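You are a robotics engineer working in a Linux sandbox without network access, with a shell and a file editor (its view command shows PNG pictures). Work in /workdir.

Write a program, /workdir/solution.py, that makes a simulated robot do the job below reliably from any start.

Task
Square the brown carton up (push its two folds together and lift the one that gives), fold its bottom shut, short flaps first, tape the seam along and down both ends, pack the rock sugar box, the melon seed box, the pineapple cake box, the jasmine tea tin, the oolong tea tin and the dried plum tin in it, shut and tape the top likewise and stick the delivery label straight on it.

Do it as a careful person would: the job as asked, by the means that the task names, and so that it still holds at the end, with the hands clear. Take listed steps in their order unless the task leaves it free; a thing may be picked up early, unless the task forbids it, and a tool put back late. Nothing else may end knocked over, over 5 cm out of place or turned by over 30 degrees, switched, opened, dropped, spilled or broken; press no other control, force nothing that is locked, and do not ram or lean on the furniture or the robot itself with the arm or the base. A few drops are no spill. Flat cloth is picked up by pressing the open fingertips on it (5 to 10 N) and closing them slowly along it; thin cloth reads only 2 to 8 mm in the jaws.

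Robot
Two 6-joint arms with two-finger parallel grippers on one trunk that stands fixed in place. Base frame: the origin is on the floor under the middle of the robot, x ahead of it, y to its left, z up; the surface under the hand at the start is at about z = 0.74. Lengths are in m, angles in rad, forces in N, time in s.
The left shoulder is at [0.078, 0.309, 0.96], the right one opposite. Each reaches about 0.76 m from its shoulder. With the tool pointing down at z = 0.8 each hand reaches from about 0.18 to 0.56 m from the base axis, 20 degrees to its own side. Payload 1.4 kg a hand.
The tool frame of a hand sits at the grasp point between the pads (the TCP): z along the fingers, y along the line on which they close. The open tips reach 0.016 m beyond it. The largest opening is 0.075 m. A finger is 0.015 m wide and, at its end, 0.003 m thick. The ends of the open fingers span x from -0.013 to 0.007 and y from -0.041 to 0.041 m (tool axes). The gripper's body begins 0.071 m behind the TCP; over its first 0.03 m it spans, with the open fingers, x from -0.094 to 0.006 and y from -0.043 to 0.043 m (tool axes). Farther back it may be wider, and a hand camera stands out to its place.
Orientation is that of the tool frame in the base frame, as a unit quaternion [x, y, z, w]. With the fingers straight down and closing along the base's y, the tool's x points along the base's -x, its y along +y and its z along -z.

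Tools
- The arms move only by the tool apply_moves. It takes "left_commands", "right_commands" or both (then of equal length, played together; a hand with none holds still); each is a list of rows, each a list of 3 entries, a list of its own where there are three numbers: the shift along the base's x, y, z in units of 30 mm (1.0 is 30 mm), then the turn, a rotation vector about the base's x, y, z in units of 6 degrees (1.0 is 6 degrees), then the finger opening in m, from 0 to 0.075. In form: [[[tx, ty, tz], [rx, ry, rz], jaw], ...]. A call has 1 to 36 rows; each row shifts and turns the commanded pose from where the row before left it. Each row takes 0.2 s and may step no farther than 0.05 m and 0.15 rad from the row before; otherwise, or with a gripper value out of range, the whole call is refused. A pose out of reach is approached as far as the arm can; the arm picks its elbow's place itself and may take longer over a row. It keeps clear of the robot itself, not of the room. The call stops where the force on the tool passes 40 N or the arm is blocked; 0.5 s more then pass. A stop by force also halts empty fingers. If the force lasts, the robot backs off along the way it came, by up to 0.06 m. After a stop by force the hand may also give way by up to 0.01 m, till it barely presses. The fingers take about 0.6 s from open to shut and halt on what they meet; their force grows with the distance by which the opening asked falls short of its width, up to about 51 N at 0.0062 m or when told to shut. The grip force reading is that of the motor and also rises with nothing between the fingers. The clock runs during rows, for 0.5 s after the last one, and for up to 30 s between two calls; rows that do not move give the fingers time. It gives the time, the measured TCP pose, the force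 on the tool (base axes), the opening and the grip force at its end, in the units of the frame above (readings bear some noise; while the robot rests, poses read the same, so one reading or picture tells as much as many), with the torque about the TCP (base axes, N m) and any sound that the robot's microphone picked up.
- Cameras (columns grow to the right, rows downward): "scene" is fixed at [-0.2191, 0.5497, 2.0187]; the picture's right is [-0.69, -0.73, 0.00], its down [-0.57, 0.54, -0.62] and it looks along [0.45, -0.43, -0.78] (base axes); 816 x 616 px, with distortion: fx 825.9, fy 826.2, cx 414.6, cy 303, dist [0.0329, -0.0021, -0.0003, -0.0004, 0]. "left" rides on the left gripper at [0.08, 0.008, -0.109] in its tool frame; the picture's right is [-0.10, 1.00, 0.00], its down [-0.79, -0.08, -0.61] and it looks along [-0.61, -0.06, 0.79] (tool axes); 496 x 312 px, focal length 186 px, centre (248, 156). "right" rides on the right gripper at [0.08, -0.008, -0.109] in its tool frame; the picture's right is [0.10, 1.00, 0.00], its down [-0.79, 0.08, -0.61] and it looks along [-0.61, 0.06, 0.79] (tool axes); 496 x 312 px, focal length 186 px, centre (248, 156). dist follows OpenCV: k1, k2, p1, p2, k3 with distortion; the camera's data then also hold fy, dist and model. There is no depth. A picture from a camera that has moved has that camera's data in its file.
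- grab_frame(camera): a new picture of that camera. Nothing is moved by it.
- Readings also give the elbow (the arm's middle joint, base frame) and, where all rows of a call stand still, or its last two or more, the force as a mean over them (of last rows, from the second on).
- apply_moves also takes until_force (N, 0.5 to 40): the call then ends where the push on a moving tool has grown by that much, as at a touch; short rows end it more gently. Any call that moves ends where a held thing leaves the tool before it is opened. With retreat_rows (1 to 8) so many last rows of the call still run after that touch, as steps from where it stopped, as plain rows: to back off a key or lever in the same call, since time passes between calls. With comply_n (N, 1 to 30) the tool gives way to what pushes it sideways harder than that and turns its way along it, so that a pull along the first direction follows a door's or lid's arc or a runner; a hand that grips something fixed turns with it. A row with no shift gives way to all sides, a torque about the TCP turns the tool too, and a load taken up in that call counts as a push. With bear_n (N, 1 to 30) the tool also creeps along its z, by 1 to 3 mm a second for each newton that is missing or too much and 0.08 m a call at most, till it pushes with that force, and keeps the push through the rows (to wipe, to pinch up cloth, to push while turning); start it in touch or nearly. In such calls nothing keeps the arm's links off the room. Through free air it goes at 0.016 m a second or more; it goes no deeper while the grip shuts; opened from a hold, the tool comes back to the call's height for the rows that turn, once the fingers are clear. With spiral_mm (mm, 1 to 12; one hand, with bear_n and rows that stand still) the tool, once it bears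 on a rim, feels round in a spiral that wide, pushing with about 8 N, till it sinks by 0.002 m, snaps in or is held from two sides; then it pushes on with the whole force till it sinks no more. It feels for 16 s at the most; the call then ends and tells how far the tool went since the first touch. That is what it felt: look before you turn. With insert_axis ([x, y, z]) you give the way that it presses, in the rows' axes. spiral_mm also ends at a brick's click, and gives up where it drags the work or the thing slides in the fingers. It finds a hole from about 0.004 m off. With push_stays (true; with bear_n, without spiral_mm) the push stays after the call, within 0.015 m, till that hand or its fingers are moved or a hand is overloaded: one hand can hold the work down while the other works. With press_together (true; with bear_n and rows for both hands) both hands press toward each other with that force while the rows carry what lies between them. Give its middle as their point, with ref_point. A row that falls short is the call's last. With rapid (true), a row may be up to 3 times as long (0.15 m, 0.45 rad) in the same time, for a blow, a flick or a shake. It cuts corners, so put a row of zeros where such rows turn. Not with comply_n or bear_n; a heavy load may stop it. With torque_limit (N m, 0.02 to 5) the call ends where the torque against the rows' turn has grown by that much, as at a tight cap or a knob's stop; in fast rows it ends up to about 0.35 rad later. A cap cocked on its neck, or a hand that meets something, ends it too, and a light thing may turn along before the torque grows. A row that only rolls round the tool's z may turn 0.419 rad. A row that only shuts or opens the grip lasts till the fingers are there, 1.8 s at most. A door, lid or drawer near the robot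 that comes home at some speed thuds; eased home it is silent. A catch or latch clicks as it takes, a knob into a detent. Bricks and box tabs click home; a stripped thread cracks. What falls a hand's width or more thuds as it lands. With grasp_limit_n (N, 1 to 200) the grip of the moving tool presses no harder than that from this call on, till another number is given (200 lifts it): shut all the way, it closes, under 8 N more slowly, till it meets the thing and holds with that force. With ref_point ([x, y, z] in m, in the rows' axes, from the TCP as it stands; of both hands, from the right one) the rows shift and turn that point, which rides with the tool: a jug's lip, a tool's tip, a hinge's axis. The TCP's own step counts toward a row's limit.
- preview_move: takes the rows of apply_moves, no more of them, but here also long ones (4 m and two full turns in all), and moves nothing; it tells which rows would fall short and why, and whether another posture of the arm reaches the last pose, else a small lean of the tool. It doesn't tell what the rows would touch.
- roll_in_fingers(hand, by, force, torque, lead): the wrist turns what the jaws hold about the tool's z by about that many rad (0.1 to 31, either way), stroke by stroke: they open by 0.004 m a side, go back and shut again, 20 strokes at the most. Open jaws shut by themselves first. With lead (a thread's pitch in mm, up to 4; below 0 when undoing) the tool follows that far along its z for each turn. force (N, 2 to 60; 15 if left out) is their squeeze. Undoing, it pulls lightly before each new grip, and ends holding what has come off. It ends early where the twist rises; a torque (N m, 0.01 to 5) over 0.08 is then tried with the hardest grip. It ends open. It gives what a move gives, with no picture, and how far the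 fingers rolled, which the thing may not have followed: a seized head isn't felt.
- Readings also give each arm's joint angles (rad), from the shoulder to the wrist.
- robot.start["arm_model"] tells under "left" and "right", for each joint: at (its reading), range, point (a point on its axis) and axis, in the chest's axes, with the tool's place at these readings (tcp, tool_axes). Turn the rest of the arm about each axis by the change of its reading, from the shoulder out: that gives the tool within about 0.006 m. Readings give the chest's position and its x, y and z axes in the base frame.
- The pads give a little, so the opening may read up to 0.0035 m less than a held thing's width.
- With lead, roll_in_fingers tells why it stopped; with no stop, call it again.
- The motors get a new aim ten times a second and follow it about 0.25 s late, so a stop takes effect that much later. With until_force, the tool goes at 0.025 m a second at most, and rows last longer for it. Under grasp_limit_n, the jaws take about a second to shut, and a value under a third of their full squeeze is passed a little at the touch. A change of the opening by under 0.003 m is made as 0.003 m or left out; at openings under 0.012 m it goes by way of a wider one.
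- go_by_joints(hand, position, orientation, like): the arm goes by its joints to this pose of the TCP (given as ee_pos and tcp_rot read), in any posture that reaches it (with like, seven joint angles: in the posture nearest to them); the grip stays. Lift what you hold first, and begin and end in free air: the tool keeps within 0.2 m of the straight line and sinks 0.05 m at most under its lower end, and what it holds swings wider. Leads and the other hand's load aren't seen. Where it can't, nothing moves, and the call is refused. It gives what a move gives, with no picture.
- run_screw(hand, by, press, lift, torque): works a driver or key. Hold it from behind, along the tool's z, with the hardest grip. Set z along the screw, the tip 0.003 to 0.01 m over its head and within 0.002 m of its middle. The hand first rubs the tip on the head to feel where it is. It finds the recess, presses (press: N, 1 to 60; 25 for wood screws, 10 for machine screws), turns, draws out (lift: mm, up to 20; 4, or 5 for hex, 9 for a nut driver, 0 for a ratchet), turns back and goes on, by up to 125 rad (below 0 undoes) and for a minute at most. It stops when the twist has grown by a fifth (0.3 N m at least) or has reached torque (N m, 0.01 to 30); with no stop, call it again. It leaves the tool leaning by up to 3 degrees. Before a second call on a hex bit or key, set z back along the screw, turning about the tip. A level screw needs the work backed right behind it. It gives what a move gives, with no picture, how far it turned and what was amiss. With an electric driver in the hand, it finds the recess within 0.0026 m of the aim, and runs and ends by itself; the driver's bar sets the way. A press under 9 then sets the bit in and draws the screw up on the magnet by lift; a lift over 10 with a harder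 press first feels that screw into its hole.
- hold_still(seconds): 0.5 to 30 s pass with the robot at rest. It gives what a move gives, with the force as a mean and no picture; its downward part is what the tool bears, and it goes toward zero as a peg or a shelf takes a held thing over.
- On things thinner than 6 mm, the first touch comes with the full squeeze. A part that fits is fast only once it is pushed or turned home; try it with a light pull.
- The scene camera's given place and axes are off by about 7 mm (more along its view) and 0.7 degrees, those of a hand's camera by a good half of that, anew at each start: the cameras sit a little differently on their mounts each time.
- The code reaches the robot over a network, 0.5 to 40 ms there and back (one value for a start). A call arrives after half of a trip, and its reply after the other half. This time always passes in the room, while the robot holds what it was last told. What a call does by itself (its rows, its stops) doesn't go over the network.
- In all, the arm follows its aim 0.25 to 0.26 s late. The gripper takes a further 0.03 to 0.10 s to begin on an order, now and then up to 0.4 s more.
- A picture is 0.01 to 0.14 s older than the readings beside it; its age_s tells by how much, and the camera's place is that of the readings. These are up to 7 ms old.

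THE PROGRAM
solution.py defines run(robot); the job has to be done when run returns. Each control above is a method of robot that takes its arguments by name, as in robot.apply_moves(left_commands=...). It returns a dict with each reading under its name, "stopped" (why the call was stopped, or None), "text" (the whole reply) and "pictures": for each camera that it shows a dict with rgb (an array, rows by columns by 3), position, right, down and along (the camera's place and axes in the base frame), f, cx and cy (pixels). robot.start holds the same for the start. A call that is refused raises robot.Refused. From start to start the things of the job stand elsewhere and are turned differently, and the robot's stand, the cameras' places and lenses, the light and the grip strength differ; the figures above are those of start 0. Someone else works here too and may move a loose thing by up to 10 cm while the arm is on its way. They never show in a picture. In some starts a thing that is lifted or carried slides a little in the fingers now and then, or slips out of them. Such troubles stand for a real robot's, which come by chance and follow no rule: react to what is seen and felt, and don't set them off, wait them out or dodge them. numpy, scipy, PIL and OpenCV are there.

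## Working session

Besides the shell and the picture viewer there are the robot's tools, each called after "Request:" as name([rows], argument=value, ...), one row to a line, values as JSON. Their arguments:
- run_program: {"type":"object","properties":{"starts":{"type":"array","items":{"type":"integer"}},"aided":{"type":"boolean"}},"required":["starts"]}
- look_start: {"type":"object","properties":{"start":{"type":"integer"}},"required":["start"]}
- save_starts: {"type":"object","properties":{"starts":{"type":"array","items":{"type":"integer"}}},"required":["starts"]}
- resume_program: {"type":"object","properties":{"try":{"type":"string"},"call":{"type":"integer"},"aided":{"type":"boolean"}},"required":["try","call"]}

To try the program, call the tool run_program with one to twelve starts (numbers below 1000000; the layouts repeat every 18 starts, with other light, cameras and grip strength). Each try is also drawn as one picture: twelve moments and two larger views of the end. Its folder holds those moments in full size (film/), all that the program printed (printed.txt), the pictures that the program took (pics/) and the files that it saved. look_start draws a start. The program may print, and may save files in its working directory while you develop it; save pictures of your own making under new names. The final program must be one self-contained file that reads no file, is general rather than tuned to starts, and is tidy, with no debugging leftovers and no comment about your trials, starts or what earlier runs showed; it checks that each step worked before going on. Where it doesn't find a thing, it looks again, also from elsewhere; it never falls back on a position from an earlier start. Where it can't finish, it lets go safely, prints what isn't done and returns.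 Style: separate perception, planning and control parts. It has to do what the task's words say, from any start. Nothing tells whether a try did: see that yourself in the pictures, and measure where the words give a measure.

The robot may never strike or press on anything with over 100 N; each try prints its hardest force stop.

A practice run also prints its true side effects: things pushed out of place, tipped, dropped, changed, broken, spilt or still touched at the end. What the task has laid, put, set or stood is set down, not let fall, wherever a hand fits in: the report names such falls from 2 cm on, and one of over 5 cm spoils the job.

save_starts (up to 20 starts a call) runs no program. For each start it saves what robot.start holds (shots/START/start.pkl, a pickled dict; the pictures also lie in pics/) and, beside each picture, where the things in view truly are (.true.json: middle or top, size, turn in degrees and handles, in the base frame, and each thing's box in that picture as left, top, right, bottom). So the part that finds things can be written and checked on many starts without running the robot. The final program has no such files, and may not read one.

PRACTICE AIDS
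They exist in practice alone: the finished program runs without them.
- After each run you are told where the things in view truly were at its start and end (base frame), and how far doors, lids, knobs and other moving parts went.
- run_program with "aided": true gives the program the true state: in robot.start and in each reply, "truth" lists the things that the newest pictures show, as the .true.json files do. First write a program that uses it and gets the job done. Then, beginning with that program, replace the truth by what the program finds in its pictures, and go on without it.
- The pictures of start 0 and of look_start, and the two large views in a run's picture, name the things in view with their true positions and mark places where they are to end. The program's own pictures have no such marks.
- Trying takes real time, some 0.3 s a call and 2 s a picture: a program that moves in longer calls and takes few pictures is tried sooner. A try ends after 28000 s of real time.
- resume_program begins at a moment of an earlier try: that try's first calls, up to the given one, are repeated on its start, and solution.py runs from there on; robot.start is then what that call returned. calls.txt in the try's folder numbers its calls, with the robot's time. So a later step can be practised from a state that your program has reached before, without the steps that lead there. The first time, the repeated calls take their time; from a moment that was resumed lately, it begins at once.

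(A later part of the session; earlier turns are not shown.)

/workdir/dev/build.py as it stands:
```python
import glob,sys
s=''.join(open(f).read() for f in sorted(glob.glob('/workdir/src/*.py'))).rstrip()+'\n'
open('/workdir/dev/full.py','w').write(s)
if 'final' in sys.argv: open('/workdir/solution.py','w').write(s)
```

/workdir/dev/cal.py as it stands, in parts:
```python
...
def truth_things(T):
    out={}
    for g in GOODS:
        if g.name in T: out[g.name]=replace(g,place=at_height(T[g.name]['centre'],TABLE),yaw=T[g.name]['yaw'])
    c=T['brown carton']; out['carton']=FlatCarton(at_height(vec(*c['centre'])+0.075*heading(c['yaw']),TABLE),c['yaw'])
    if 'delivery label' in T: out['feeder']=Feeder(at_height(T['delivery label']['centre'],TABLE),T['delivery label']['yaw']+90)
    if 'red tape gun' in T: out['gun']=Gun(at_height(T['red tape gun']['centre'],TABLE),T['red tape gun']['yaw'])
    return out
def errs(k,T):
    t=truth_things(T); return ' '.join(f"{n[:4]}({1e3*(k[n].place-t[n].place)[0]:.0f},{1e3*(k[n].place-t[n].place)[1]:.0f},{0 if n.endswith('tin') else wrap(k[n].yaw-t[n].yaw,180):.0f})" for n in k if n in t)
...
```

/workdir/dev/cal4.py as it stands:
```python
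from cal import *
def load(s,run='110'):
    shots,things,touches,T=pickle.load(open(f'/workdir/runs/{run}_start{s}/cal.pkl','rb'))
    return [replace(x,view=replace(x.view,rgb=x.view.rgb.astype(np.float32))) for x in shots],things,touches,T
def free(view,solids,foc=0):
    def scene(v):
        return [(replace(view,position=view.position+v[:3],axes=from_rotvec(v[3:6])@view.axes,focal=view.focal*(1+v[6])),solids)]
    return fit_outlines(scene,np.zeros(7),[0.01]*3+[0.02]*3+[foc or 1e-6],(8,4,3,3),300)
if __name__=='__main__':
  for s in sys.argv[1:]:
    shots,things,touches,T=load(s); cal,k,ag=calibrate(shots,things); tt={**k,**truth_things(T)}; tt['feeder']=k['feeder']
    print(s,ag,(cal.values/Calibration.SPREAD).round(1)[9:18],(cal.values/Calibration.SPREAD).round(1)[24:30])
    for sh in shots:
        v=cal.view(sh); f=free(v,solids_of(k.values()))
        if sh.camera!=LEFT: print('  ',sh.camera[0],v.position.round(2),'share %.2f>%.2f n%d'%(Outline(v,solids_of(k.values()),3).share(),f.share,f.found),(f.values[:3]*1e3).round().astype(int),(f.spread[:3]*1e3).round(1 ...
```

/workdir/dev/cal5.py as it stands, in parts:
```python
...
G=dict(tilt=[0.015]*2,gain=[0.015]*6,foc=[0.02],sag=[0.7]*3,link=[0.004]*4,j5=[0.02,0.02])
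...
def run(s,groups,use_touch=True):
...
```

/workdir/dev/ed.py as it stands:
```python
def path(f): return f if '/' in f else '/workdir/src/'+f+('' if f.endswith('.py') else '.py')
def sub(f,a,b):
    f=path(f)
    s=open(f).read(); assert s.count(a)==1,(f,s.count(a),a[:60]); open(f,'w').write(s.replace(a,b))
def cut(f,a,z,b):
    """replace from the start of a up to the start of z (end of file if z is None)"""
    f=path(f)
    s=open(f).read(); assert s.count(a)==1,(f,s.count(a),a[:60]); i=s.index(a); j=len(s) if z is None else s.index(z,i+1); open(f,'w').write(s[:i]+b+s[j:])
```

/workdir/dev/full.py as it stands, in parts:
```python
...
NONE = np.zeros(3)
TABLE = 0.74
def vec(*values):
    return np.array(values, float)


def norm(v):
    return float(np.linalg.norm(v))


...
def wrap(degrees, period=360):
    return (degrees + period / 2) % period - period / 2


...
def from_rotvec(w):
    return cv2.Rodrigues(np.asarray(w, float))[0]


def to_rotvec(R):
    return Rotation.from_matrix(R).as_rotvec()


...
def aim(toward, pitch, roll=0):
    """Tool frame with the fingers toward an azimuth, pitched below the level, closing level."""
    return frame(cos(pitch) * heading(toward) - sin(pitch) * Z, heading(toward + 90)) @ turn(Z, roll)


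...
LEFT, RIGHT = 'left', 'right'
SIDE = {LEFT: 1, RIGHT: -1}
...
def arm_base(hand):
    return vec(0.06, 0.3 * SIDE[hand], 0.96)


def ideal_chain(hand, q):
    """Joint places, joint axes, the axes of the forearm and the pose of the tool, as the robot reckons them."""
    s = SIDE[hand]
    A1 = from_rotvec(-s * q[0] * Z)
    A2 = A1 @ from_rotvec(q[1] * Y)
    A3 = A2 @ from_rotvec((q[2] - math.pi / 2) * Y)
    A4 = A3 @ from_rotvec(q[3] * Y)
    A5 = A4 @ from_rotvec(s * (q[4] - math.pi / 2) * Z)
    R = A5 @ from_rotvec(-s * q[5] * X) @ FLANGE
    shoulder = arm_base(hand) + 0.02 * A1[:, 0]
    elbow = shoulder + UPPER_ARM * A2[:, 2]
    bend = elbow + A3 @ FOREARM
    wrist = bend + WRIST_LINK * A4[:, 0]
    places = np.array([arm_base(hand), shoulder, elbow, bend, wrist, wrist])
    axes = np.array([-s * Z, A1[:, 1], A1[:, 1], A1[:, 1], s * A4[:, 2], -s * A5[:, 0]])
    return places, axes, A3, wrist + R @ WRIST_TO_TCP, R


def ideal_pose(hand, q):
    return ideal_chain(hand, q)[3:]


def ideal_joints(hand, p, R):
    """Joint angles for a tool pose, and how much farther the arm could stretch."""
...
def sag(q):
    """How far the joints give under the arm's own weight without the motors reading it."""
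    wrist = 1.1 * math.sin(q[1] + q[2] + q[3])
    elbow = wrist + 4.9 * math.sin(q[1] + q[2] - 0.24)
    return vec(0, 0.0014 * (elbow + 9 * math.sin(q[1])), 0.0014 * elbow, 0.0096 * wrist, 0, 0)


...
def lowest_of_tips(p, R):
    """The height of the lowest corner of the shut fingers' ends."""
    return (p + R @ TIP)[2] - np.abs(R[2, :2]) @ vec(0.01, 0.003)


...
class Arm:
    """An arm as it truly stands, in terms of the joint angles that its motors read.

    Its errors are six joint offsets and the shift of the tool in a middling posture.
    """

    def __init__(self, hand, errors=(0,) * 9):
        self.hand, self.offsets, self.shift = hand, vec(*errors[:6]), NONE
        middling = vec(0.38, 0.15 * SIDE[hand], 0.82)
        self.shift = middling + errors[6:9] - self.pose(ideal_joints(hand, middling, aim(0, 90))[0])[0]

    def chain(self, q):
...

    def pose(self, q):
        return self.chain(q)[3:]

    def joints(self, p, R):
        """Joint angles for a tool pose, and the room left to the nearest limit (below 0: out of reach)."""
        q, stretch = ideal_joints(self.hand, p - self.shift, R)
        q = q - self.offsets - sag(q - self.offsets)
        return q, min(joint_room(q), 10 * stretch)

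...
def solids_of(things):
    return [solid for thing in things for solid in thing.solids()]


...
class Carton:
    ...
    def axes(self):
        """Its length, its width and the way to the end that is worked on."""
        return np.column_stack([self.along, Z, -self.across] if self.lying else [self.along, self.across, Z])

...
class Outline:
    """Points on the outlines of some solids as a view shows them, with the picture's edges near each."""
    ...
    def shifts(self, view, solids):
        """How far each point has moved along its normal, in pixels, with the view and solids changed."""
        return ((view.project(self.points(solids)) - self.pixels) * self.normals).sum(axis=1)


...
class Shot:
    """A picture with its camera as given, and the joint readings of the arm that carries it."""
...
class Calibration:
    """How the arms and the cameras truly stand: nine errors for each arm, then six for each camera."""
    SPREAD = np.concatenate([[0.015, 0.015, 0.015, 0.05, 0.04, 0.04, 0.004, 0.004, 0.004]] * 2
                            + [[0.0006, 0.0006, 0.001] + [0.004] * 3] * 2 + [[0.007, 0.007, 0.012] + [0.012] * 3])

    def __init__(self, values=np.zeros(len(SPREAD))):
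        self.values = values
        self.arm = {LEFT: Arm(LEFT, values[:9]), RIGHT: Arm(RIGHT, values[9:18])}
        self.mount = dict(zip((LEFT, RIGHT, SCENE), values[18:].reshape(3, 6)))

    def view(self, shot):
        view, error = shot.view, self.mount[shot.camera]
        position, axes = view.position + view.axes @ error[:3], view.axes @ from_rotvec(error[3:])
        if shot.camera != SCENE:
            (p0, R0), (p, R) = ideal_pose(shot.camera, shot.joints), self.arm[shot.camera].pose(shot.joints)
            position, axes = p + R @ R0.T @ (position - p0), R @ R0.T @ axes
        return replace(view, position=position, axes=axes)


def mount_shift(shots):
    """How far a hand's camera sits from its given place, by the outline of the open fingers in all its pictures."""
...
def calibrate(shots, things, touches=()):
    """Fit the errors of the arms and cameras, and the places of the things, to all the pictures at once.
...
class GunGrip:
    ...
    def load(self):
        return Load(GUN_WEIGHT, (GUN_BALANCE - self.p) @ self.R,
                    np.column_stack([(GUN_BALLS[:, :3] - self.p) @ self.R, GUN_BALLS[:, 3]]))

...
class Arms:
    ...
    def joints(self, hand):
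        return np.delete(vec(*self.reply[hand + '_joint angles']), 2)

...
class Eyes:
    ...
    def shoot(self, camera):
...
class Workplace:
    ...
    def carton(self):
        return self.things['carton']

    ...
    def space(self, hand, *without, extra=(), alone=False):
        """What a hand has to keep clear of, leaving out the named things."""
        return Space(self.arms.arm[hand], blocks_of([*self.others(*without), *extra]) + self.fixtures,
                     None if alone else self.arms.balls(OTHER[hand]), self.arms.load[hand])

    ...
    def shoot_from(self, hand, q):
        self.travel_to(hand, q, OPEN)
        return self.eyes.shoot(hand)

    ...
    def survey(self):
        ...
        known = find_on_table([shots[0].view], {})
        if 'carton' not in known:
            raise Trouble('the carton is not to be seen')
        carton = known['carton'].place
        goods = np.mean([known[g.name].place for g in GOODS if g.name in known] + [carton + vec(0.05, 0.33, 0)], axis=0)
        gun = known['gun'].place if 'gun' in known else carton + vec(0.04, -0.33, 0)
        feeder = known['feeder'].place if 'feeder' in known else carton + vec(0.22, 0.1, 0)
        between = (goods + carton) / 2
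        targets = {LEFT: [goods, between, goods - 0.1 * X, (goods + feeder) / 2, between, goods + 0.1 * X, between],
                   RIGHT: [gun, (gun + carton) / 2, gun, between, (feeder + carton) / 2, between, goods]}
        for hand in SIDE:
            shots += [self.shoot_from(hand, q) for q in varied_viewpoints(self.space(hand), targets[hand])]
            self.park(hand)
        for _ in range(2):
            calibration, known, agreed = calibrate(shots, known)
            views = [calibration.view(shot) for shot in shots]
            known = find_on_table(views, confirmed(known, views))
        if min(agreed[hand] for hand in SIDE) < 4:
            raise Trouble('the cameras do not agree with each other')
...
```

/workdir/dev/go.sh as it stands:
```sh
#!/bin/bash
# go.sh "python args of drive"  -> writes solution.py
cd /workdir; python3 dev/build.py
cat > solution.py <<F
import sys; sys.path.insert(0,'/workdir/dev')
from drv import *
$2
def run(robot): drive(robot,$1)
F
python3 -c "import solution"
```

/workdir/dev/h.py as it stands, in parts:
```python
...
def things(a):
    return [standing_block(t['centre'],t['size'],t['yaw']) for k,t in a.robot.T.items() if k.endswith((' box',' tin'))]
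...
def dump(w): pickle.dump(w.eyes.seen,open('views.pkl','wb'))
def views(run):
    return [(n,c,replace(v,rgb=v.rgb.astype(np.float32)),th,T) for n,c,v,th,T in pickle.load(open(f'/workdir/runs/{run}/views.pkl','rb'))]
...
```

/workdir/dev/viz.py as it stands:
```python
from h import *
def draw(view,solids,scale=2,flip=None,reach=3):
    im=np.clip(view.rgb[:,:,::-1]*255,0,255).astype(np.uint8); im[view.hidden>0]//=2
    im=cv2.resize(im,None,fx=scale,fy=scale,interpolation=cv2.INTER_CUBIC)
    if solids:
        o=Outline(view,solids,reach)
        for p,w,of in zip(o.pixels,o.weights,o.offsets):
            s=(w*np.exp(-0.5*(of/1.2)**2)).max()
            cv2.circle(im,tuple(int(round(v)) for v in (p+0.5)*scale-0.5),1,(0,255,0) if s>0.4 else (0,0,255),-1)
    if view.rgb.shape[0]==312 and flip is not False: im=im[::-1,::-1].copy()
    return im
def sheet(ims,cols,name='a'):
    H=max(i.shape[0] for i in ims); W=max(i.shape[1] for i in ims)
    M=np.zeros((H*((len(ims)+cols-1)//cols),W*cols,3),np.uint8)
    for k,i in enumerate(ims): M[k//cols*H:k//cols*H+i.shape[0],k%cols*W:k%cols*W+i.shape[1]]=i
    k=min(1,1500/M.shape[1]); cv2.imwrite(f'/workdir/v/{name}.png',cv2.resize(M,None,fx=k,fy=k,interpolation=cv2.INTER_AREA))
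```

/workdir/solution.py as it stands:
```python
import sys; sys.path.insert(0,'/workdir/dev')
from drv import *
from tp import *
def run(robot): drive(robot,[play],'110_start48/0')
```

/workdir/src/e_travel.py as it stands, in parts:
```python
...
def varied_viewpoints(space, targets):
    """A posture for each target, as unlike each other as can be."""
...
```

```bash
cd /workdir/dev && cat > cal7.py <<'EOF'
import cal5
from cal5 import *
G.update(rot=[0.008]*15,tr=[0.002]*18,cyc=[0.015]*12,cyc2=[0.006]*12,tool=[0.02]*3,toolt=[0.004]*3,**{f'r{j}':[0.015]*3 for j in range(2,7)},**{f'c{j}':[0.02]*2 for j in range(6)})
def pose(hand,q,v,x):
    s=SIDE[hand]; g=lambda k:x.get(k,np.zeros(len(G[k])))
    def raw(q):
        cyc=g('cyc').reshape(2,6)+np.array([g(f'c{j}') for j in range(6)]).T
        qq=q+v[:6]+sag(q)+g('gain')*(q-vec(0,.5,1.5,1,1.57,0))+(cyc*[np.sin(q),np.cos(q)]).sum(axis=0)+(g('cyc2').reshape(2,6)*[np.sin(2*q),np.cos(2*q)]).sum(axis=0)
        rot=np.vstack([vec(*g('tilt'),0),g('rot').reshape(5,3)+[g(f'r{j}') for j in range(2,7)]]); tr=g('tr').reshape(6,3)
        p,A=arm_base(hand),np.eye(3)
        for j,(ax,ang,link) in enumerate(((-s*Z,qq[0],0.02*X),(Y,qq[1],UPPER_ARM*Z),(Y,qq[2]-np.pi/2,FOREARM),(Y,qq[3],WRIST_LINK*X),(s*Z,qq[4]-np.pi/2,NONE),(-s*X,qq[5],NONE))):
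            A=A@from_rotvec(rot[j])@from_rotvec(ax*ang); p=p+A@(link+tr[j])
        R=A@FLANGE@from_rotvec(g('tool')); return p+R@(WRIST_TO_TCP+g('toolt')),R
    m=vec(0.38,0.15*s,0.82); sh=m+v[6:9]-raw(ideal_joints(hand,m,aim(0,90))[0])[0]
    p,R=raw(q); return p+sh,R
cal5.pose=pose
if __name__=='__main__':
    import multiprocessing,io,contextlib,re
    groups=[g.split('+') if g!='-' else [] for g in sys.argv[1].split(',')]
    def one(s):
        o=io.StringIO()
        with contextlib.redirect_stdout(o): run(s,groups)
        return o.getvalue().splitlines()
    res=multiprocessing.Pool(2).map(one,sys.argv[2:],1)
    for i,g in enumerate(groups):
        n=np.array([[(int(a),int(b)) for a,b in re.findall(r'\| (\d+) pri ?(\d+)',r[i])] for r in res]).reshape(-1,2)
        print('%-18s'%'+'.join(g),n[:,0],n[:,0].sum(),'pri',n[:,1].sum())
    if len(groups)<3: print(*[l for r in res for l in r],sep='\n')
EOF
export OMP_NUM_THREADS=1; time python3 cal7.py -,tilt,tilt+gain,tilt+rot,tilt+tr,tilt+cyc,tilt+cyc2,tilt+tool,tilt+toolt,tilt+rot+tr,tilt+rot+gain 48 49 50 51 52 53
```

```text
                   [1252  747 1086  755 1059  763 1070  831 1136  895 1059  825] 11478 pri 239
tilt               [1256  771 1095  768 1062  768 1087  931 1151  910 1127  842] 11768 pri 224
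tilt+gain          [1267  876 1124  817 1093  810 1129  951 1203  922 1146  871] 12209 pri 254
tilt+rot           [1276  789 1117  820 1086  813 1127  957 1203  914 1152  886] 12140 pri 278
tilt+tr            [1269  830 1123  805 1083  813 1131  948 1207  930 1137  881] 12157 pri 333
tilt+cyc           [1280  883 1134  826 1095  814 1164  965 1240  931 1148  897] 12377 pri 272
tilt+cyc2          [1284  885 1129  832 1093  812 1161  960 1238  925 1149  899] 12367 pri 300
tilt+tool          [1255  772 1093  771 1062  767 1088  927 1150  910 1122  842] 11759 pri 205
tilt+toolt         [1255  771 1109  765 1061  796 1088  942 1152  920 1132  845] 11836 pri 217
tilt+rot+tr        [1282  860 1127  838 1092  822 1151  969 1232  931 1160  914] 12378 pri 315
tilt+rot+gain      [1281  879 1134  844 1096  824 1149  966 1236  919 1162  904] 12394 pri 262
real	1m20.961s
user	2m38.821s
sys	0m0.543s
```

```bash
cd /workdir/dev && export OMP_NUM_THREADS=1; python3 cal7.py tilt+c0,tilt+c1,tilt+c2,tilt+c3,tilt+c4,tilt+c5,tilt+r2,tilt+r3,tilt+r4,tilt+r5,tilt+r6 48 53; python3 cal7.py tilt+c3,tilt+gain 48 53 | tail -4
```

```text
tilt+c0            [1269  783 1131  849] 4032 pri 89
tilt+c1            [1260  779 1139  872] 4050 pri 88
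tilt+c2            [1256  781 1145  884] 4066 pri 95
tilt+c3            [1264  783 1124  865] 4036 pri 82
tilt+c4            [1261  781 1133  863] 4038 pri 79
tilt+c5            [1258  767 1121  860] 4006 pri 81
tilt+r2            [1263  771 1129  849] 4012 pri 75
tilt+r3            [1263  774 1129  876] 4042 pri 75
tilt+r4            [1265  773 1122  880] 4040 pri 75
tilt+r5            [1257  780 1141  858] 4036 pri 86
tilt+r6            [1258  775 1130  842] 4005 pri 80
48 tilt+c3 | 1264 pri 17 t[0 1] m[0 1 0] [ 0.2 -0.2 0.1 -0.1] | 783 pri 19 t[0 0] m[ 0 -1 1] [ 0.3 -0.6 -1.2 -1.2]
48 tilt+gain | 1267 pri 10 t[0 0] m[0 0 0] [-0.1 -0.8 -0.2 -0.1 0.2 0.3 -0.5 -0. ] | 876 pri 56 t[ 1 -1] m[-1 0 0] [-0.2 -0.7 -0.1 0.4 3. 4.6 0.3 0. ]
53 tilt+c3 | 1124 pri 16 t[-1 0 0] m[ 0 0 -2] [ 0.7 -0.5 -0.1 0.5] | 865 pri 30 t[ 2 0 -1] m[ 0 -1 0] [-0.6 0.3 1.9 1.8]
53 tilt+gain | 1146 pri 16 t[0 0 0] m[ 0 -1 -1] [ 0.3 -0.9 -0.1 0. 0.6 0.3 -0.3 -0. ] | 871 pri 26 t[ 3 -1 -1] m[0 0 0] [-0.6 -0.4 0. -0.9 0.6 1.7 0.1 -0. ]
```

```bash
cd /workdir && grep -n "def varied_viewpoints" -B28 -A22 src/e_travel.py
```

```text
172-    return max(viewpoints(space, target, (0.3, 0.37), (50, 70, 90), (-40, 0, 40)), key=score, default=None)
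173-
174-
175-def facing_viewpoints(spaces, spots, facing, things):
176-    """Hands and postures from which their cameras see spots on a face, the best first."""
177-    target, options = spots.mean(axis=0), []
178-    for hand, space in spaces.items():
179-        for q in viewpoints(space, target, (0.26, 0.33, 0.4), (35, 55, 75, 95, 110), (-45, 0, 45)):
180-            p, R = space.arm.pose(q)
181-            eye = p + R @ CAMERA
182-            score = in_sight(eye, spots, facing, things).mean() * min(0.8, unit(eye - target) @ facing)
183-            options += [(score - 0.3 * norm(eye - target), hand, q)] * int(score > 0)
184-    return [option[1:] for option in sorted(options, key=lambda option: -option[0])]
185-
186-
187-def table_touches(space, table, targets):
188-    """Waypoints that have the shut fingers bear on bare table near the targets, each at another slant."""
189-    hand = space.arm.hand
190-    spots = [vec(x, y, TABLE) for x in np.arange(0.24, 0.64, 0.025) for y in np.arange(-0.6, 0.4, 0.025)]
191-    for target, (pitch, lean) in zip(targets, ((50, 0), (75, 30), (75, -30))):
192-        for spot in sorted(spots, key=lambda spot: norm(spot - target))[:200]:
193-            touch = pressing(spot, outward(hand, spot, pitch) @ turn(X, SIDE[hand] * lean), 5)
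194-            if table.room_at(spot)[0] > 0.04 and merit(space, [touch.shifted(up * Z) for up in (0.018, 0.06)], True) > 0.8:
195-                if min(block.distance(spot[None])[0] for block in space.blocks) > 0.025:
196-                    yield touch
197-                    break
198-
199-
200:def varied_viewpoints(space, targets):
201-    """A posture for each target, as unlike each other as can be."""
202-    chosen = []
203-    for target in targets:
204-        options = list(viewpoints(space, target, (0.28, 0.36, 0.45), (15, 35, 55, 75, 95), (-90, -45, 0, 45, 90)))
205-        if options:
206-            def novelty(q):
207-                far = norm(space.arm.pose(q)[0] - target)
208-                return min([norm((q - other) * vec(2, 1, 1, 1, 1, 0.7)) for other in chosen] + [2.0]) - 4 * far
209-            chosen.append(max(options, key=novelty))
210-    return chosen
211-
212-
```

```bash
cd /workdir && sed -n 140,172p src/e_travel.py; cat >> dev/tp.py <<'EOF'
def many(w,a):
    goods=np.mean([w.things[g.name].place for g in GOODS],axis=0); c=w.carton.place; gun=w.things['gun'].place; bt=(goods+c)/2
    shots=[w.eyes.shoot(SCENE)]
    for q in varied_viewpoints(w.space(RIGHT),[bt,goods,(gun+c)/2,bt,(w.things['feeder'].place+c)/2,gun]*5): shots.append(w.shoot_from(RIGHT,q))
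    pickle.dump([replace(s,view=replace(s.view,rgb=s.view.rgb.astype(np.float16))) for s in shots],open('many.pkl','wb'))
EOF
dev/go.sh "[many],'110_start48/0'" "from tp import *"
```

```text
    """Comfortable postures from which the hand's camera looks at a target."""
    ahead = azimuth(target - arm_base(space.arm.hand))
    for distance, pitch, roll, swing in itertools.product(distances, pitches, rolls, range(-90, 91, step)):
        R = aim(ahead + swing, pitch, roll)
        q, room = space.arm.joints(target - R @ (distance * SIGHT + CAMERA), R)
        if room > 0.12 and space.clearance(q, OPEN) > 0.025:
            yield q


def parking_posture(arm, scene, blocks):
    """A folded posture in which the arm hides least of the table from the scene camera."""
    spots = scene.project(np.array(list(itertools.product(np.arange(0.25, 0.7, 0.03), np.arange(-0.6, 0.3, 0.03), [0.8]))))

    def score(q):
        view = replace(scene, hidden=np.zeros_like(scene.hidden))
        view.hide_balls(arm.balls(q, OPEN))
        return view.is_open(spots).mean() - 0.02 * norm(q - PARKED) if Space(arm, blocks).clearance(q, OPEN) > 0.03 else -1

    return best_of((PARKED + vec(swing, -back, 0.6 * back, 0, 0, 0) for swing in (0, -0.35, -0.7)
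                    for back in (0, 0.4)), score, 'park')


def watching(space, target, scene, start):
    """A near posture that looks at a target from another side than the scene camera, and leaves it in its view."""
    to_scene = unit(scene - target)

    def score(q):
        balls = space.arm.balls(q, OPEN)
        off_line = np.linalg.norm(np.cross(balls[:, :3] - target, to_scene), axis=1) - balls[:, 3]
        p, R = space.arm.pose(q)
        return 10 * min(off_line.min(), 0.15) - max(0.5, unit(p + R @ CAMERA - target) @ to_scene) - 0.05 * norm(q - start)

    return max(viewpoints(space, target, (0.3, 0.37), (50, 70, 90), (-40, 0, 40)), key=score, default=None)
```

Request:
resume_program(try="110_start48", call=47, aided=true)

```text
start 48: the program ran to its end; ended at 227 s after 61 calls; force stops 0; side effects: none; picture: runs/112_start48/film.png
truly, at the start (base frame, m): rock sugar box middle [0.392, 0.275, 0.758], turned 57.0 degrees; brown carton inside top [0.455, -0.052, 0.818], turned -85.0 degrees; melon seed box middle [0.502, 0.233, 0.759], turned 36.0 degrees; pineapple cake box middle [0.499, 0.132, 0.755], turned -41.0 degrees; jasmine tea tin middle [0.632, 0.176, 0.76], turned -52.0 degrees; oolong tea tin middle [0.77, 0.181, 0.76], turned 44.0 degrees; dried plum tin middle [0.687, 0.26, 0.757], turned -84.0 degrees; delivery label middle [0.74, 0.022, 0.815], turned -88.0 degrees; brown carton front bottom flap middle [0.411, -0.055, 0.742], turned to 0.0 degrees (shut 90.0, open 0.0); brown carton left bottom flap middle [0.412, -0.02, 0.748], turned to 0.0 degrees (shut 90.0, open 0.0); brown carton back bottom flap middle [0.423, -0.205, 0.751], turned to 0.0 degrees (shut 90.0, open 0.0); brown carton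 left wall middle [0.497, -0.013, 0.748], turned to 2.0 degrees (shut 90.0, open 0.0); brown carton back wall middle [0.512, -0.198, 0.751], turned to 178.0 degrees (shut 90.0, open 0.0); brown carton left top flap middle [0.582, -0.007, 0.748], turned to 0.0 degrees (shut 90.0, open 0.0); brown carton front top flap middle [0.588, -0.041, 0.742], turned to 0.0 degrees (shut 90.0, open 0.0); brown carton back top flap middle [0.6, -0.191, 0.751], turned to 0.0 degrees (shut 90.0, open 0.0)
truly, at the end (base frame, m): rock sugar box middle [0.392, 0.275, 0.758], turned 57.0 degrees; brown carton inside top [0.455, -0.052, 0.818], turned -85.0 degrees; melon seed box middle [0.502, 0.233, 0.759], turned 36.0 degrees; pineapple cake box middle [0.499, 0.132, 0.755], turned -41.0 degrees; jasmine tea tin middle [0.632, 0.176, 0.76], turned -52.0 degrees; oolong tea tin middle [0.77, 0.181, 0.76], turned 44.0 degrees; dried plum tin middle [0.687, 0.26, 0.757], turned -84.0 degrees; delivery label middle [0.74, 0.022, 0.815], turned -88.0 degrees; red tape gun middle [0.603, -0.475, 0.769], turned 2.0 degrees; brown carton right bottom flap middle [0.43, -0.24, 0.744], turned to -0.0 degrees (shut 90.0, open 0.0); brown carton right wall middle [0.514, -0.233, 0.744], turned to 2.0 degrees (shut 90.0, open 0.0); brown carton back bottom flap middle [0.423, -0.205, 0.751], turned to 0.0 degrees (shut 90.0, open 0.0); brown carton back wall middle [0.512, -0.198, 0.751], turned to 178.0 degrees (shut 90.0, open 0.0); long post middle [0.519, -0.671, 0.827], turned 90.0 degrees; brown carton right top flap middle [0.599, -0.226, 0.744], turned to -0.0 degrees (shut 90.0, open 0.0); long post middle [0.569, -0.671, 0.827], turned 90.0 degrees
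truly, parts that move: brown carton front bottom flap turns from 90 (shut) to 0 (open) degrees: 0 at the start, 0 to 0 on the way, 0 at the end; brown carton left bottom flap turns from 90 (shut) to 0 (open) degrees: 0 at the start, 0 to 0 on the way, 0 at the end; brown carton back bottom flap turns from 90 (shut) to 0 (open) degrees: 0 at the start, 0 to 0 on the way, 0 at the end; brown carton left wall turns from 90 (shut) to 0 (open) degrees: 2 at the start, 2 to 2 on the way, 2 at the end; brown carton back wall turns from 90 (shut) to 0 (open) degrees: 178 at the start, 178 to 178 on the way, 178 at the end; brown carton left top flap turns from 90 (shut) to 0 (open) degrees: 0 at the start, 0 to 0 on the way, 0 at the end; brown carton front top flap turns from 90 (shut) to 0 (open) degrees: 0 at the start, 0 to 0 on the way, 0 at the end; brown carton back top flap turns from 90 (shut) to 0 (open) degrees: 0 at the start, 0 to 0 on the way, 0 at the end
many  call 108 cpu 5 [500 -48 742] y-85 t0 sh2 B 0 -0 0 0 T 0 -0 0 0
DONE recovered at []
```

```bash
cd /workdir/dev && cat > cal8.py <<'EOF'
from cal7 import *
from scipy.optimize import least_squares
import os
def poses():
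    shots0,things,touches,T=load(48); cal,k,ag=calibrate(shots0,things,touches); tt={**k,**truth_things(T)}
    tt={n:replace(t,place=tt[n].place,yaw=t.yaw+wrap(tt[n].yaw-t.yaw,180)) if n!='feeder' else replace(t,place=t.place+vec(.003,-.001,0)) for n,t in k.items()}; so=solids_of(tt.values())
    S=[replace(x,view=replace(x.view,rgb=x.view.rgb.astype(np.float32))) for x in pickle.load(open('../runs/112_start48/many.pkl','rb'))[1:]]
    ms=mount_shift(S); print(ms,cal.mount[RIGHT]); out=[]
    for sh in S:
        v=cal.view(sh); f0=free(v,so); v=replace(v,position=v.position+f0.values[:3],axes=from_rotvec(f0.values[3:6])@v.axes)
        o=Outline(v,so,3); wgt=(o.weights*np.exp(-0.5*(o.offsets/1.2)**2)).max(axis=1)
        J=np.array([o.shifts(replace(v,position=v.position+e[:3],axes=from_rotvec(e[3:])@v.axes),so)/1e-4 for e in 1e-4*np.eye(6)]).T
        p0,R0=ideal_pose(RIGHT,sh.joints)
        out.append((sh.joints,(sh.view.position+sh.view.axes@ms-p0)@R0,R0.T@sh.view.axes,v.position,v.axes,np.linalg.cholesky((J.T*wgt)@J/1.0+np.eye(6)*100).T,f0))
    pickle.dump(out,open('/tmp/poses.pkl','wb')); return out
P=pickle.load(open('/tmp/poses.pkl','rb')) if os.path.exists('/tmp/poses.pkl') else poses()
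P=[p for p in P if p[6].share>0.65 and p[6].found>50]
def fit(gs,show=False):
    sp=np.concatenate([Calibration.SPREAD[:9],Calibration.SPREAD[18:24]]+[np.array(G[g])*3 for g in gs])
    def raw(z):
        v=z*sp; x={}; i=15
        for g in gs: x[g]=v[i:i+len(G[g])]; i+=len(G[g])
        E=[]
        for q,lp,lR,pos,ax,L,_ in P:
            p,R=pose(RIGHT,q,v,x); E.append(np.r_[p+R@(lp+lR@v[9:12])-pos,to_rotvec(R@lR@from_rotvec(v[12:15])@ax.T)])
        return np.array(E)
    r=least_squares(lambda z:np.r_[np.concatenate([p[5]@e for p,e in zip(P,raw(z))]),z],0*sp,loss='soft_l1',f_scale=3,max_nfev=15)
    print('%-16s %5.0f'%('+'.join(gs),r.cost),np.degrees(r.x*sp)[:6].round(1),(r.x*sp*1e3)[15:].round().astype(int))
    if show:
        for p,e in sorted(zip(P,raw(r.x)),key=lambda pe:pe[0][0][show]): print(np.degrees(p[0]).round().astype(int),int(p[6].found),(e[:3]*1e3).round().astype(int),np.degrees(e[3:]).round(1),round(norm(p[5]@e)))
if __name__=='__main__':
    print(len(P))
    for g in sys.argv[1].split(','): fit(g.split('+') if g!='-' else [],int(sys.argv[2]) if len(sys.argv)>2 else False)
EOF
export OMP_NUM_THREADS=1; python3 cal8.py -,tilt,tilt+gain,tilt+rot,tilt+tr,tilt+cyc,tilt+toolt,tilt+c1,tilt+c2,tilt+c3,tilt+c4; python3 cal8.py tilt 3
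```

```text
Traceback (most recent call last):
  File "/workdir/dev/cal8.py", line 16, in <module>
    P=pickle.load(open('/tmp/poses.pkl','rb')) if os.path.exists('/tmp/poses.pkl') else poses()
                                                                                        ~~~~~^^
  File "/workdir/dev/cal8.py", line 7, in poses
    S=[replace(x,view=replace(x.view,rgb=x.view.rgb.astype(np.float32))) for x in pickle.load(open('../runs/112_start48/many.pkl','rb'))[1:]]
                                                                                  ~~~~~~~~~~~~~~~~~~~~~~~~~~~~~~~~~~~~~~~~~~~~~~~~~~~~~~^^^^
KeyError: slice(1, None, None)
Traceback (most recent call last):
  File "/workdir/dev/cal8.py", line 16, in <module>
    P=pickle.load(open('/tmp/poses.pkl','rb')) if os.path.exists('/tmp/poses.pkl') else poses()
                                                                                        ~~~~~^^
  File "/workdir/dev/cal8.py", line 7, in poses
    S=[replace(x,view=replace(x.view,rgb=x.view.rgb.astype(np.float32))) for x in pickle.load(open('../runs/112_start48/many.pkl','rb'))[1:]]
                                                                                  ~~~~~~~~~~~~~~~~~~~~~~~~~~~~~~~~~~~~~~~~~~~~~~~~~~~~~~^^^^
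KeyError: slice(1, None, None)
```

```bash
cd /workdir/dev && sed -n 60,90p h.py | cut -c1-260; ls -la ../runs/112_start48/*.pkl
```

```text
import traceback
def watch(w):
    """keep every view with the things as then believed"""
    w.eyes.seen=[]; shoot=w.eyes.shoot
    def sh(c):
        s=shoot(c); v=w.eyes.calibration.view(s)
        w.eyes.seen.append((w.arms.robot.n,c,replace(v,rgb=v.rgb.astype(np.float16)),dict(w.things),dict(w.arms.robot.T))); del w.eyes.seen[:-24]; return s
    w.eyes.shoot=sh
def dump(w): pickle.dump(w.eyes.seen,open('views.pkl','wb'))
def views(run):
    return [(n,c,replace(v,rgb=v.rgb.astype(np.float32)),th,T) for n,c,v,th,T in pickle.load(open(f'/workdir/runs/{run}/views.pkl','rb'))]
def session(robot,path,body):
    w=wload(robot,path); watch(w)
    try: body(w,w.arms)
    except Trouble as e: print('TROUBLE',e,'|',' < '.join(f'{f.name}:{f.lineno}' for f in traceback.extract_tb(e.__traceback__)[:0:-1]),'call',w.arms.robot.n)
    finally: dump(w)
def diag(P,legs,carton,lim=0.5):
    balls,cm,work=dict(P.resting),dict(P.resting),blocks_of([carton])
    for i,leg in enumerate(legs):
        later=work if leg.after is None else blocks_of([leg.after]); bad={}
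        if leg.swept and P.room_for(*leg.swept)/0.02<lim: print(' leg',i,'swept',round(P.room_for(*leg.swept),3))
        for k,ws in enumerate(zip(*leg.chains.values())):
            for h,w in zip(leg.chains,ws):
                s=Space(P.arms[h],P.blocks+work*(leg.speed==0),balls[OTHER[h]],P.loads[h],work if later is work else ())
                q=s.arm.joints(w.p,w.R)[0]; qa,room=s.arm.aims(w,s.load); b=balls[h]=s.arm.balls(q,w.jaw,s.load); c=s.clearance(q,w.jaw,leg.speed==0)
                if room/0.3<min(lim,bad.get(h+'q',(9,))[0]): bad[h+'q']=(room/0.3,f'#{k} q {np.degrees(q).round()} aim {np.degrees(qa).round()}')
                if norm(w.force)>4:
                    cm[h]=s.arm.balls(qa,w.jaw); al=allowed(cm[h],cm[OTHER[h]])/0.012
                    if al<min(lim,bad.get(h+'a',(9,))[0]): bad[h+'a']=(al,f'#{k} allowed; apart {apart(cm[h][:-4],cm[OTHER[h]]):.3f}')
                else: cm[h]=b
                if c/0.02<min(lim,bad.get(h+'c',(9,))[0]):
-rw-r--r-- 1 agent agent    91556 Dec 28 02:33 ../runs/112_start48/many.pkl
-rw-r--r-- 1 agent agent 26089781 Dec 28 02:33 ../runs/112_start48/views.pkl
```

```bash
cd /workdir/dev && cat > /tmp/e.py <<'EOF'
import sys; sys.path.insert(0,'/workdir/dev')
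from ed import *
cut('/workdir/dev/cal8.py',"    S=[replace(x","    ms=mount","""    import h; old=pickle.load(open('../runs/112_start48/many.pkl','rb'))['cal']; S=[]; e=old.mount[RIGHT]
    rs=[(s.view,*ideal_pose(RIGHT,s.joints)) for s in shots0 if s.camera==RIGHT]; lp=np.mean([(v.position-p)@R for v,p,R in rs],axis=0); lR=from_rotvec(np.mean([to_rotvec(R.T@v.axes) for v,p,R in rs],axis=0))
    for n,c,v,_,_ in h.views('112_start48'):
        R=v.axes@(lR@from_rotvec(e[3:])).T; p=v.position-R@(lp+lR@e[:3]); q=old.arm[RIGHT].joints(p,R)[0]; p0,R0=ideal_pose(RIGHT,q)
        S.append(Shot(RIGHT,replace(v,position=p0+R0@lp,axes=R0@lR),q))
""")
EOF
python3 /tmp/e.py; export OMP_NUM_THREADS=1; python3 cal8.py -,tilt,tilt+gain,tilt+rot,tilt+tr,tilt+cyc,tilt+toolt,tilt+c1,tilt+c2,tilt+c3,tilt+c4; python3 cal8.py tilt 3
```

```text
[ 0.003  0.    -0.007] [ 0.003 -0.    -0.007  0.006 -0.     0.002]
20
                  1001 [ 0.3 -1.3  0.  -2.6  1.2 -2. ] []
tilt               822 [ 0.4 -0.2 -0.7 -2.3  1.3 -1.9] [  7 -16]
tilt+gain          715 [ 0.5  1.8 -1.8 -2.7  1.3 -1.7] [ 12 -22  -3  -2   6   1  -3  -1]
tilt+rot           669 [-0.8 -0.1 -0.1 -4.   1.  -1.4] [ 10 -20   7  -3  16  -7  -5   7  -1 -15   0   4  48  -6  -9   1  -6]
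tilt+tr            641 [ 0.5  0.1 -0.2 -2.7  1.7 -1.6] [ 13 -19  -1   0   0   3   0  -2   4   0   0   2   0   1   1   4   1   1  -2   1]
tilt+cyc           673 [ 0.6  3.4 -1.9 -3.3  1.3 -1.9] [ 11 -21  -6 -22  -4   3   1  -1  -3 -16  -7  11   5   1]
tilt+toolt         817 [ 0.4 -0.2 -0.7 -2.3  1.3 -1.6] [  7 -16  -2  -1   0]
tilt+c1            727 [ 0.4  3.2 -1.2 -3.   1.4 -1.8] [ 10 -19 -32 -16]
tilt+c2            726 [ 0.4  1.1 -1.3 -2.7  1.4 -1.8] [ 11 -19   0  -5]
tilt+c3            745 [ 0.3  0.3 -1.1 -2.7  1.4 -1.9] [  9 -18  -4  10]
tilt+c4            818 [ 0.4 -0.2 -0.7 -2.4  1.1 -1.9] [  7 -14   4  -2]
20
tilt               822 [ 0.4 -0.2 -0.7 -2.3  1.3 -1.9] [  7 -16]
[ 39  31 135 -38  92 -86] 137 [-3  1 -4] [ 0.4 -0.4 -0.1] 8
[-17  26 135 -33  90   2] 75 [-1  5  3] [ 0.2  0.3 -0.7] 18
[ 30  28 132 -33  85  44] 163 [ 0 -4  0] [0.1 0.  0.6] 7
[ 26  33 125 -30  91 -42] 108 [0 3 2] [-1.  -0.5 -0.1] 17
[ 50  33 119 -15 125  76] 168 [-2  0  3] [0.3 0.1 0.1] 14
[ 16  36 112  -9  51 -31] 153 [4 1 1] [-0.3 -0.2  0.7] 16
[  2  44 103  -6  49  56] 99 [ 1 -7 -5] [ 0.1 -0.8  0.8] 10
[-46  22 128  -5  45   5] 73 [-2  2  2] [-0.3  0.2 -0.1] 3
[ 57  59  68   8 123  29] 185 [0 0 1] [ 0.2  0.  -0.1] 14
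[ 30  60  66  11  54 -27] 150 [ 1 -1 -7] [1.4 0.2 0.1] 27
[ 30  31 103  14  87  88] 180 [-2  1  1] [ 0.1 -0.  -0. ] 21
[34 34 94 20 88  1] 161 [ 3 -6  3] [0.2 0.4 0.7] 10
[ 25  38  88  28  67 -78] 173 [-2 -1 -3] [ 0.5 -0.4 -0.2] 7
[ 48  41  84  30 112 -50] 150 [-1 -2 -1] [ 0.1 -0.2  0.1] 5
[ 34  48  70  37 111  -8] 138 [ 2 -3  1] [0.1 0.3 0.7] 9
[11 49 67 38 66  9] 148 [ 4 -5 -1] [0.5 0.4 0.5] 8
[ 46  64  43  40  90 -86] 139 [ 0 -1 -2] [ 0.3 -0.1 -0.1] 4
[40 64 43 40 87 88] 156 [ 1 -1  1] [-0.1  0.5  0. ] 10
[-22  49  69  58  55  12] 119 [-2  1 -2] [-0.1 -0.4 -0.2] 6
[  -6   43   67   66   75 -108] 66 [-1  4  5] [-0.4  0.6 -0.2] 21
```

```bash
cd /workdir/dev && cat > /tmp/e.py <<'EOF'
import sys; sys.path.insert(0,'/workdir/dev')
from ed import *
sub('b_arm','def ideal_chain(hand, q):','def ideal_chain(hand, q, tilt=np.eye(3)):')
sub('b_arm','A1 = from_rotvec(-s * q[0] * Z)','A1 = tilt @ from_rotvec(-s * q[0] * Z)')
cut('b_arm','    Its errors are six','    def pose(self','''    Its errors are six joint offsets, the shift of the tool in a middling posture and the tilt of its foot.
    """

    def __init__(self, hand, errors=(0,) * 11):
        self.hand, self.offsets, self.shift, self.tilt = hand, vec(*errors[:6]), NONE, from_rotvec([*errors[9:], 0])
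        middling = vec(0.38, 0.15 * SIDE[hand], 0.82)
        self.shift = middling + errors[6:9] - self.pose(ideal_joints(hand, middling, aim(0, 90))[0])[0]

    def chain(self, q):
        places, axes, forearm, p, R = ideal_chain(self.hand, q + self.offsets + sag(q), self.tilt)
        return places + self.shift, axes, forearm, p + self.shift, R

''')
sub('b_arm','''        q, stretch = ideal_joints(self.hand, p - self.shift, R)
''','''        foot = arm_base(self.hand)
        q, stretch = ideal_joints(self.hand, foot + (p - self.shift - foot) @ self.tilt, self.tilt.T @ R)
''')
sub('d_wfind','nine errors for','eleven errors for')
sub('d_wfind','0.004, 0.004, 0.004]] * 2','0.004, 0.004, 0.004, 0.012, 0.012]] * 2')
sub('d_wfind','values[:9]), RIGHT: Arm(RIGHT, values[9:18])}','values[:11]), RIGHT: Arm(RIGHT, values[11:22])}')
sub('d_wfind','values[18:].reshape','values[22:].reshape')
sub('h_work','''        targets = {LEFT: [goods, between, goods - 0.1 * X, (goods + feeder) / 2, between, goods + 0.1 * X, between],
                   RIGHT: [gun, (gun + carton) / 2, gun, between, (feeder + carton) / 2, between, goods]}
''','''        targets = {LEFT: [goods, between, goods - 0.1 * X, (goods + feeder) / 2, between, goods + 0.1 * X, between, carton] + [goods] * 2,
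                   RIGHT: [gun, (gun + carton) / 2, gun, (feeder + carton) / 2, carton] + [between, goods, between] * 2}
''')
open('h.py','a').write("\nArm.tilt=np.eye(3)\n")
EOF
python3 /tmp/e.py; python3 build.py; cat > /tmp/t.py <<'EOF'
import sys; sys.path.insert(0,'/workdir/dev')
from cal4 import *
def one(s):
    shots,things,touches,T=load(s); t0=time.process_time(); o=''
    for tc in ((),touches):
        cal,k,ag=calibrate(shots,things,tc)
        o+=f'{s} {np.round([1e3*(lowest_of_tips(*cal.arm[h].pose(q))-TABLE) for h,q in touches],1)} {errs(k,T)[:75]} {time.process_time()-t0:.0f}s\n'
    return o[:-1]
import multiprocessing
print(*multiprocessing.Pool(2).map(one,range(48,54),1),sep='\n')
EOF
export OMP_NUM_THREADS=1; python3 /tmp/t.py
```

```text
48 [-0.1  0.3 -0.3 -1.7] cart(-2,-1,0) gun(-0,3,1) feed(-2,2,0) rock(-3,2,-0) melo(-3,2,-0) pine(-2, 6s
48 [-0.9 -0.5 -0.9 -1.8] cart(-2,-1,0) gun(-0,3,1) feed(-2,2,0) rock(-3,2,0) melo(-3,2,-0) pine(-2,0 9s
49 [-2.2 -3.2 -3.6 -1.6 -1.9 -2.8] cart(-3,-2,-1) gun(-7,2,-1) feed(-2,-2,-1) rock(1,2,-0) melo(1,0,-1) pine(1 6s
49 [-1.2 -2.1 -2.5 -1.3 -1.6 -2.1] cart(-2,-2,-1) gun(-7,2,-1) feed(-2,-2,-1) rock(1,2,-0) melo(1,0,-1) pine(2 9s
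50 [-2.  -3.  -0.7 -7.2 -6.9 -7.4] cart(0,-3,0) feed(-1,0,0) melo(-0,0,-0) pine(-1,-1,0) jasm(-0,-1,0) oolo(-0 3s
50 [-1.7 -2.6 -0.4 -2.9 -3.6 -3.2] cart(1,-3,0) feed(-0,0,0) melo(0,0,-0) pine(-1,-1,-0) jasm(0,-1,0) oolo(0,- 6s
51 [-2.5 -2.6 -3.3 -1.6 -3.1 -5.4] cart(-3,-5,-0) gun(-5,-2,-1) feed(-4,-5,-1) rock(-2,-3,-1) melo(-2,-3,-1) p 3s
51 [-1.7 -1.8 -2.6 -0.6 -2.  -4.1] cart(-3,-5,-0) gun(-5,-3,-1) feed(-3,-5,-1) rock(-1,-3,-1) melo(-2,-4,-1) p 6s
52 [-1.9 -1.8 -3.8 -1.8 -2.1 -2. ] cart(0,-3,0) gun(2,-1,0) feed(-1,-1,1) rock(-1,-2,-0) melo(-1,-3,0) pine(-1 3s
52 [-1.5 -1.2 -2.9 -1.5 -1.8 -1.8] cart(0,-3,0) gun(2,-1,0) feed(-1,-1,1) rock(-1,-2,-0) melo(-1,-3,0) pine(-1 6s
53 [-2.6 -2.6 -2.7 -2.3 -2.4 -4.2] cart(-2,2,1) gun(-2,5,0) feed(-3,4,0) rock(-2,4,-0) melo(-2,4,-1) pine(-2,4 3s
53 [-1.9 -1.9 -2.  -1.7 -1.7 -3.1] cart(-2,2,1) gun(-2,5,0) feed(-3,4,0) rock(-2,4,-0) melo(-2,4,-1) pine(-2,4 6s
```

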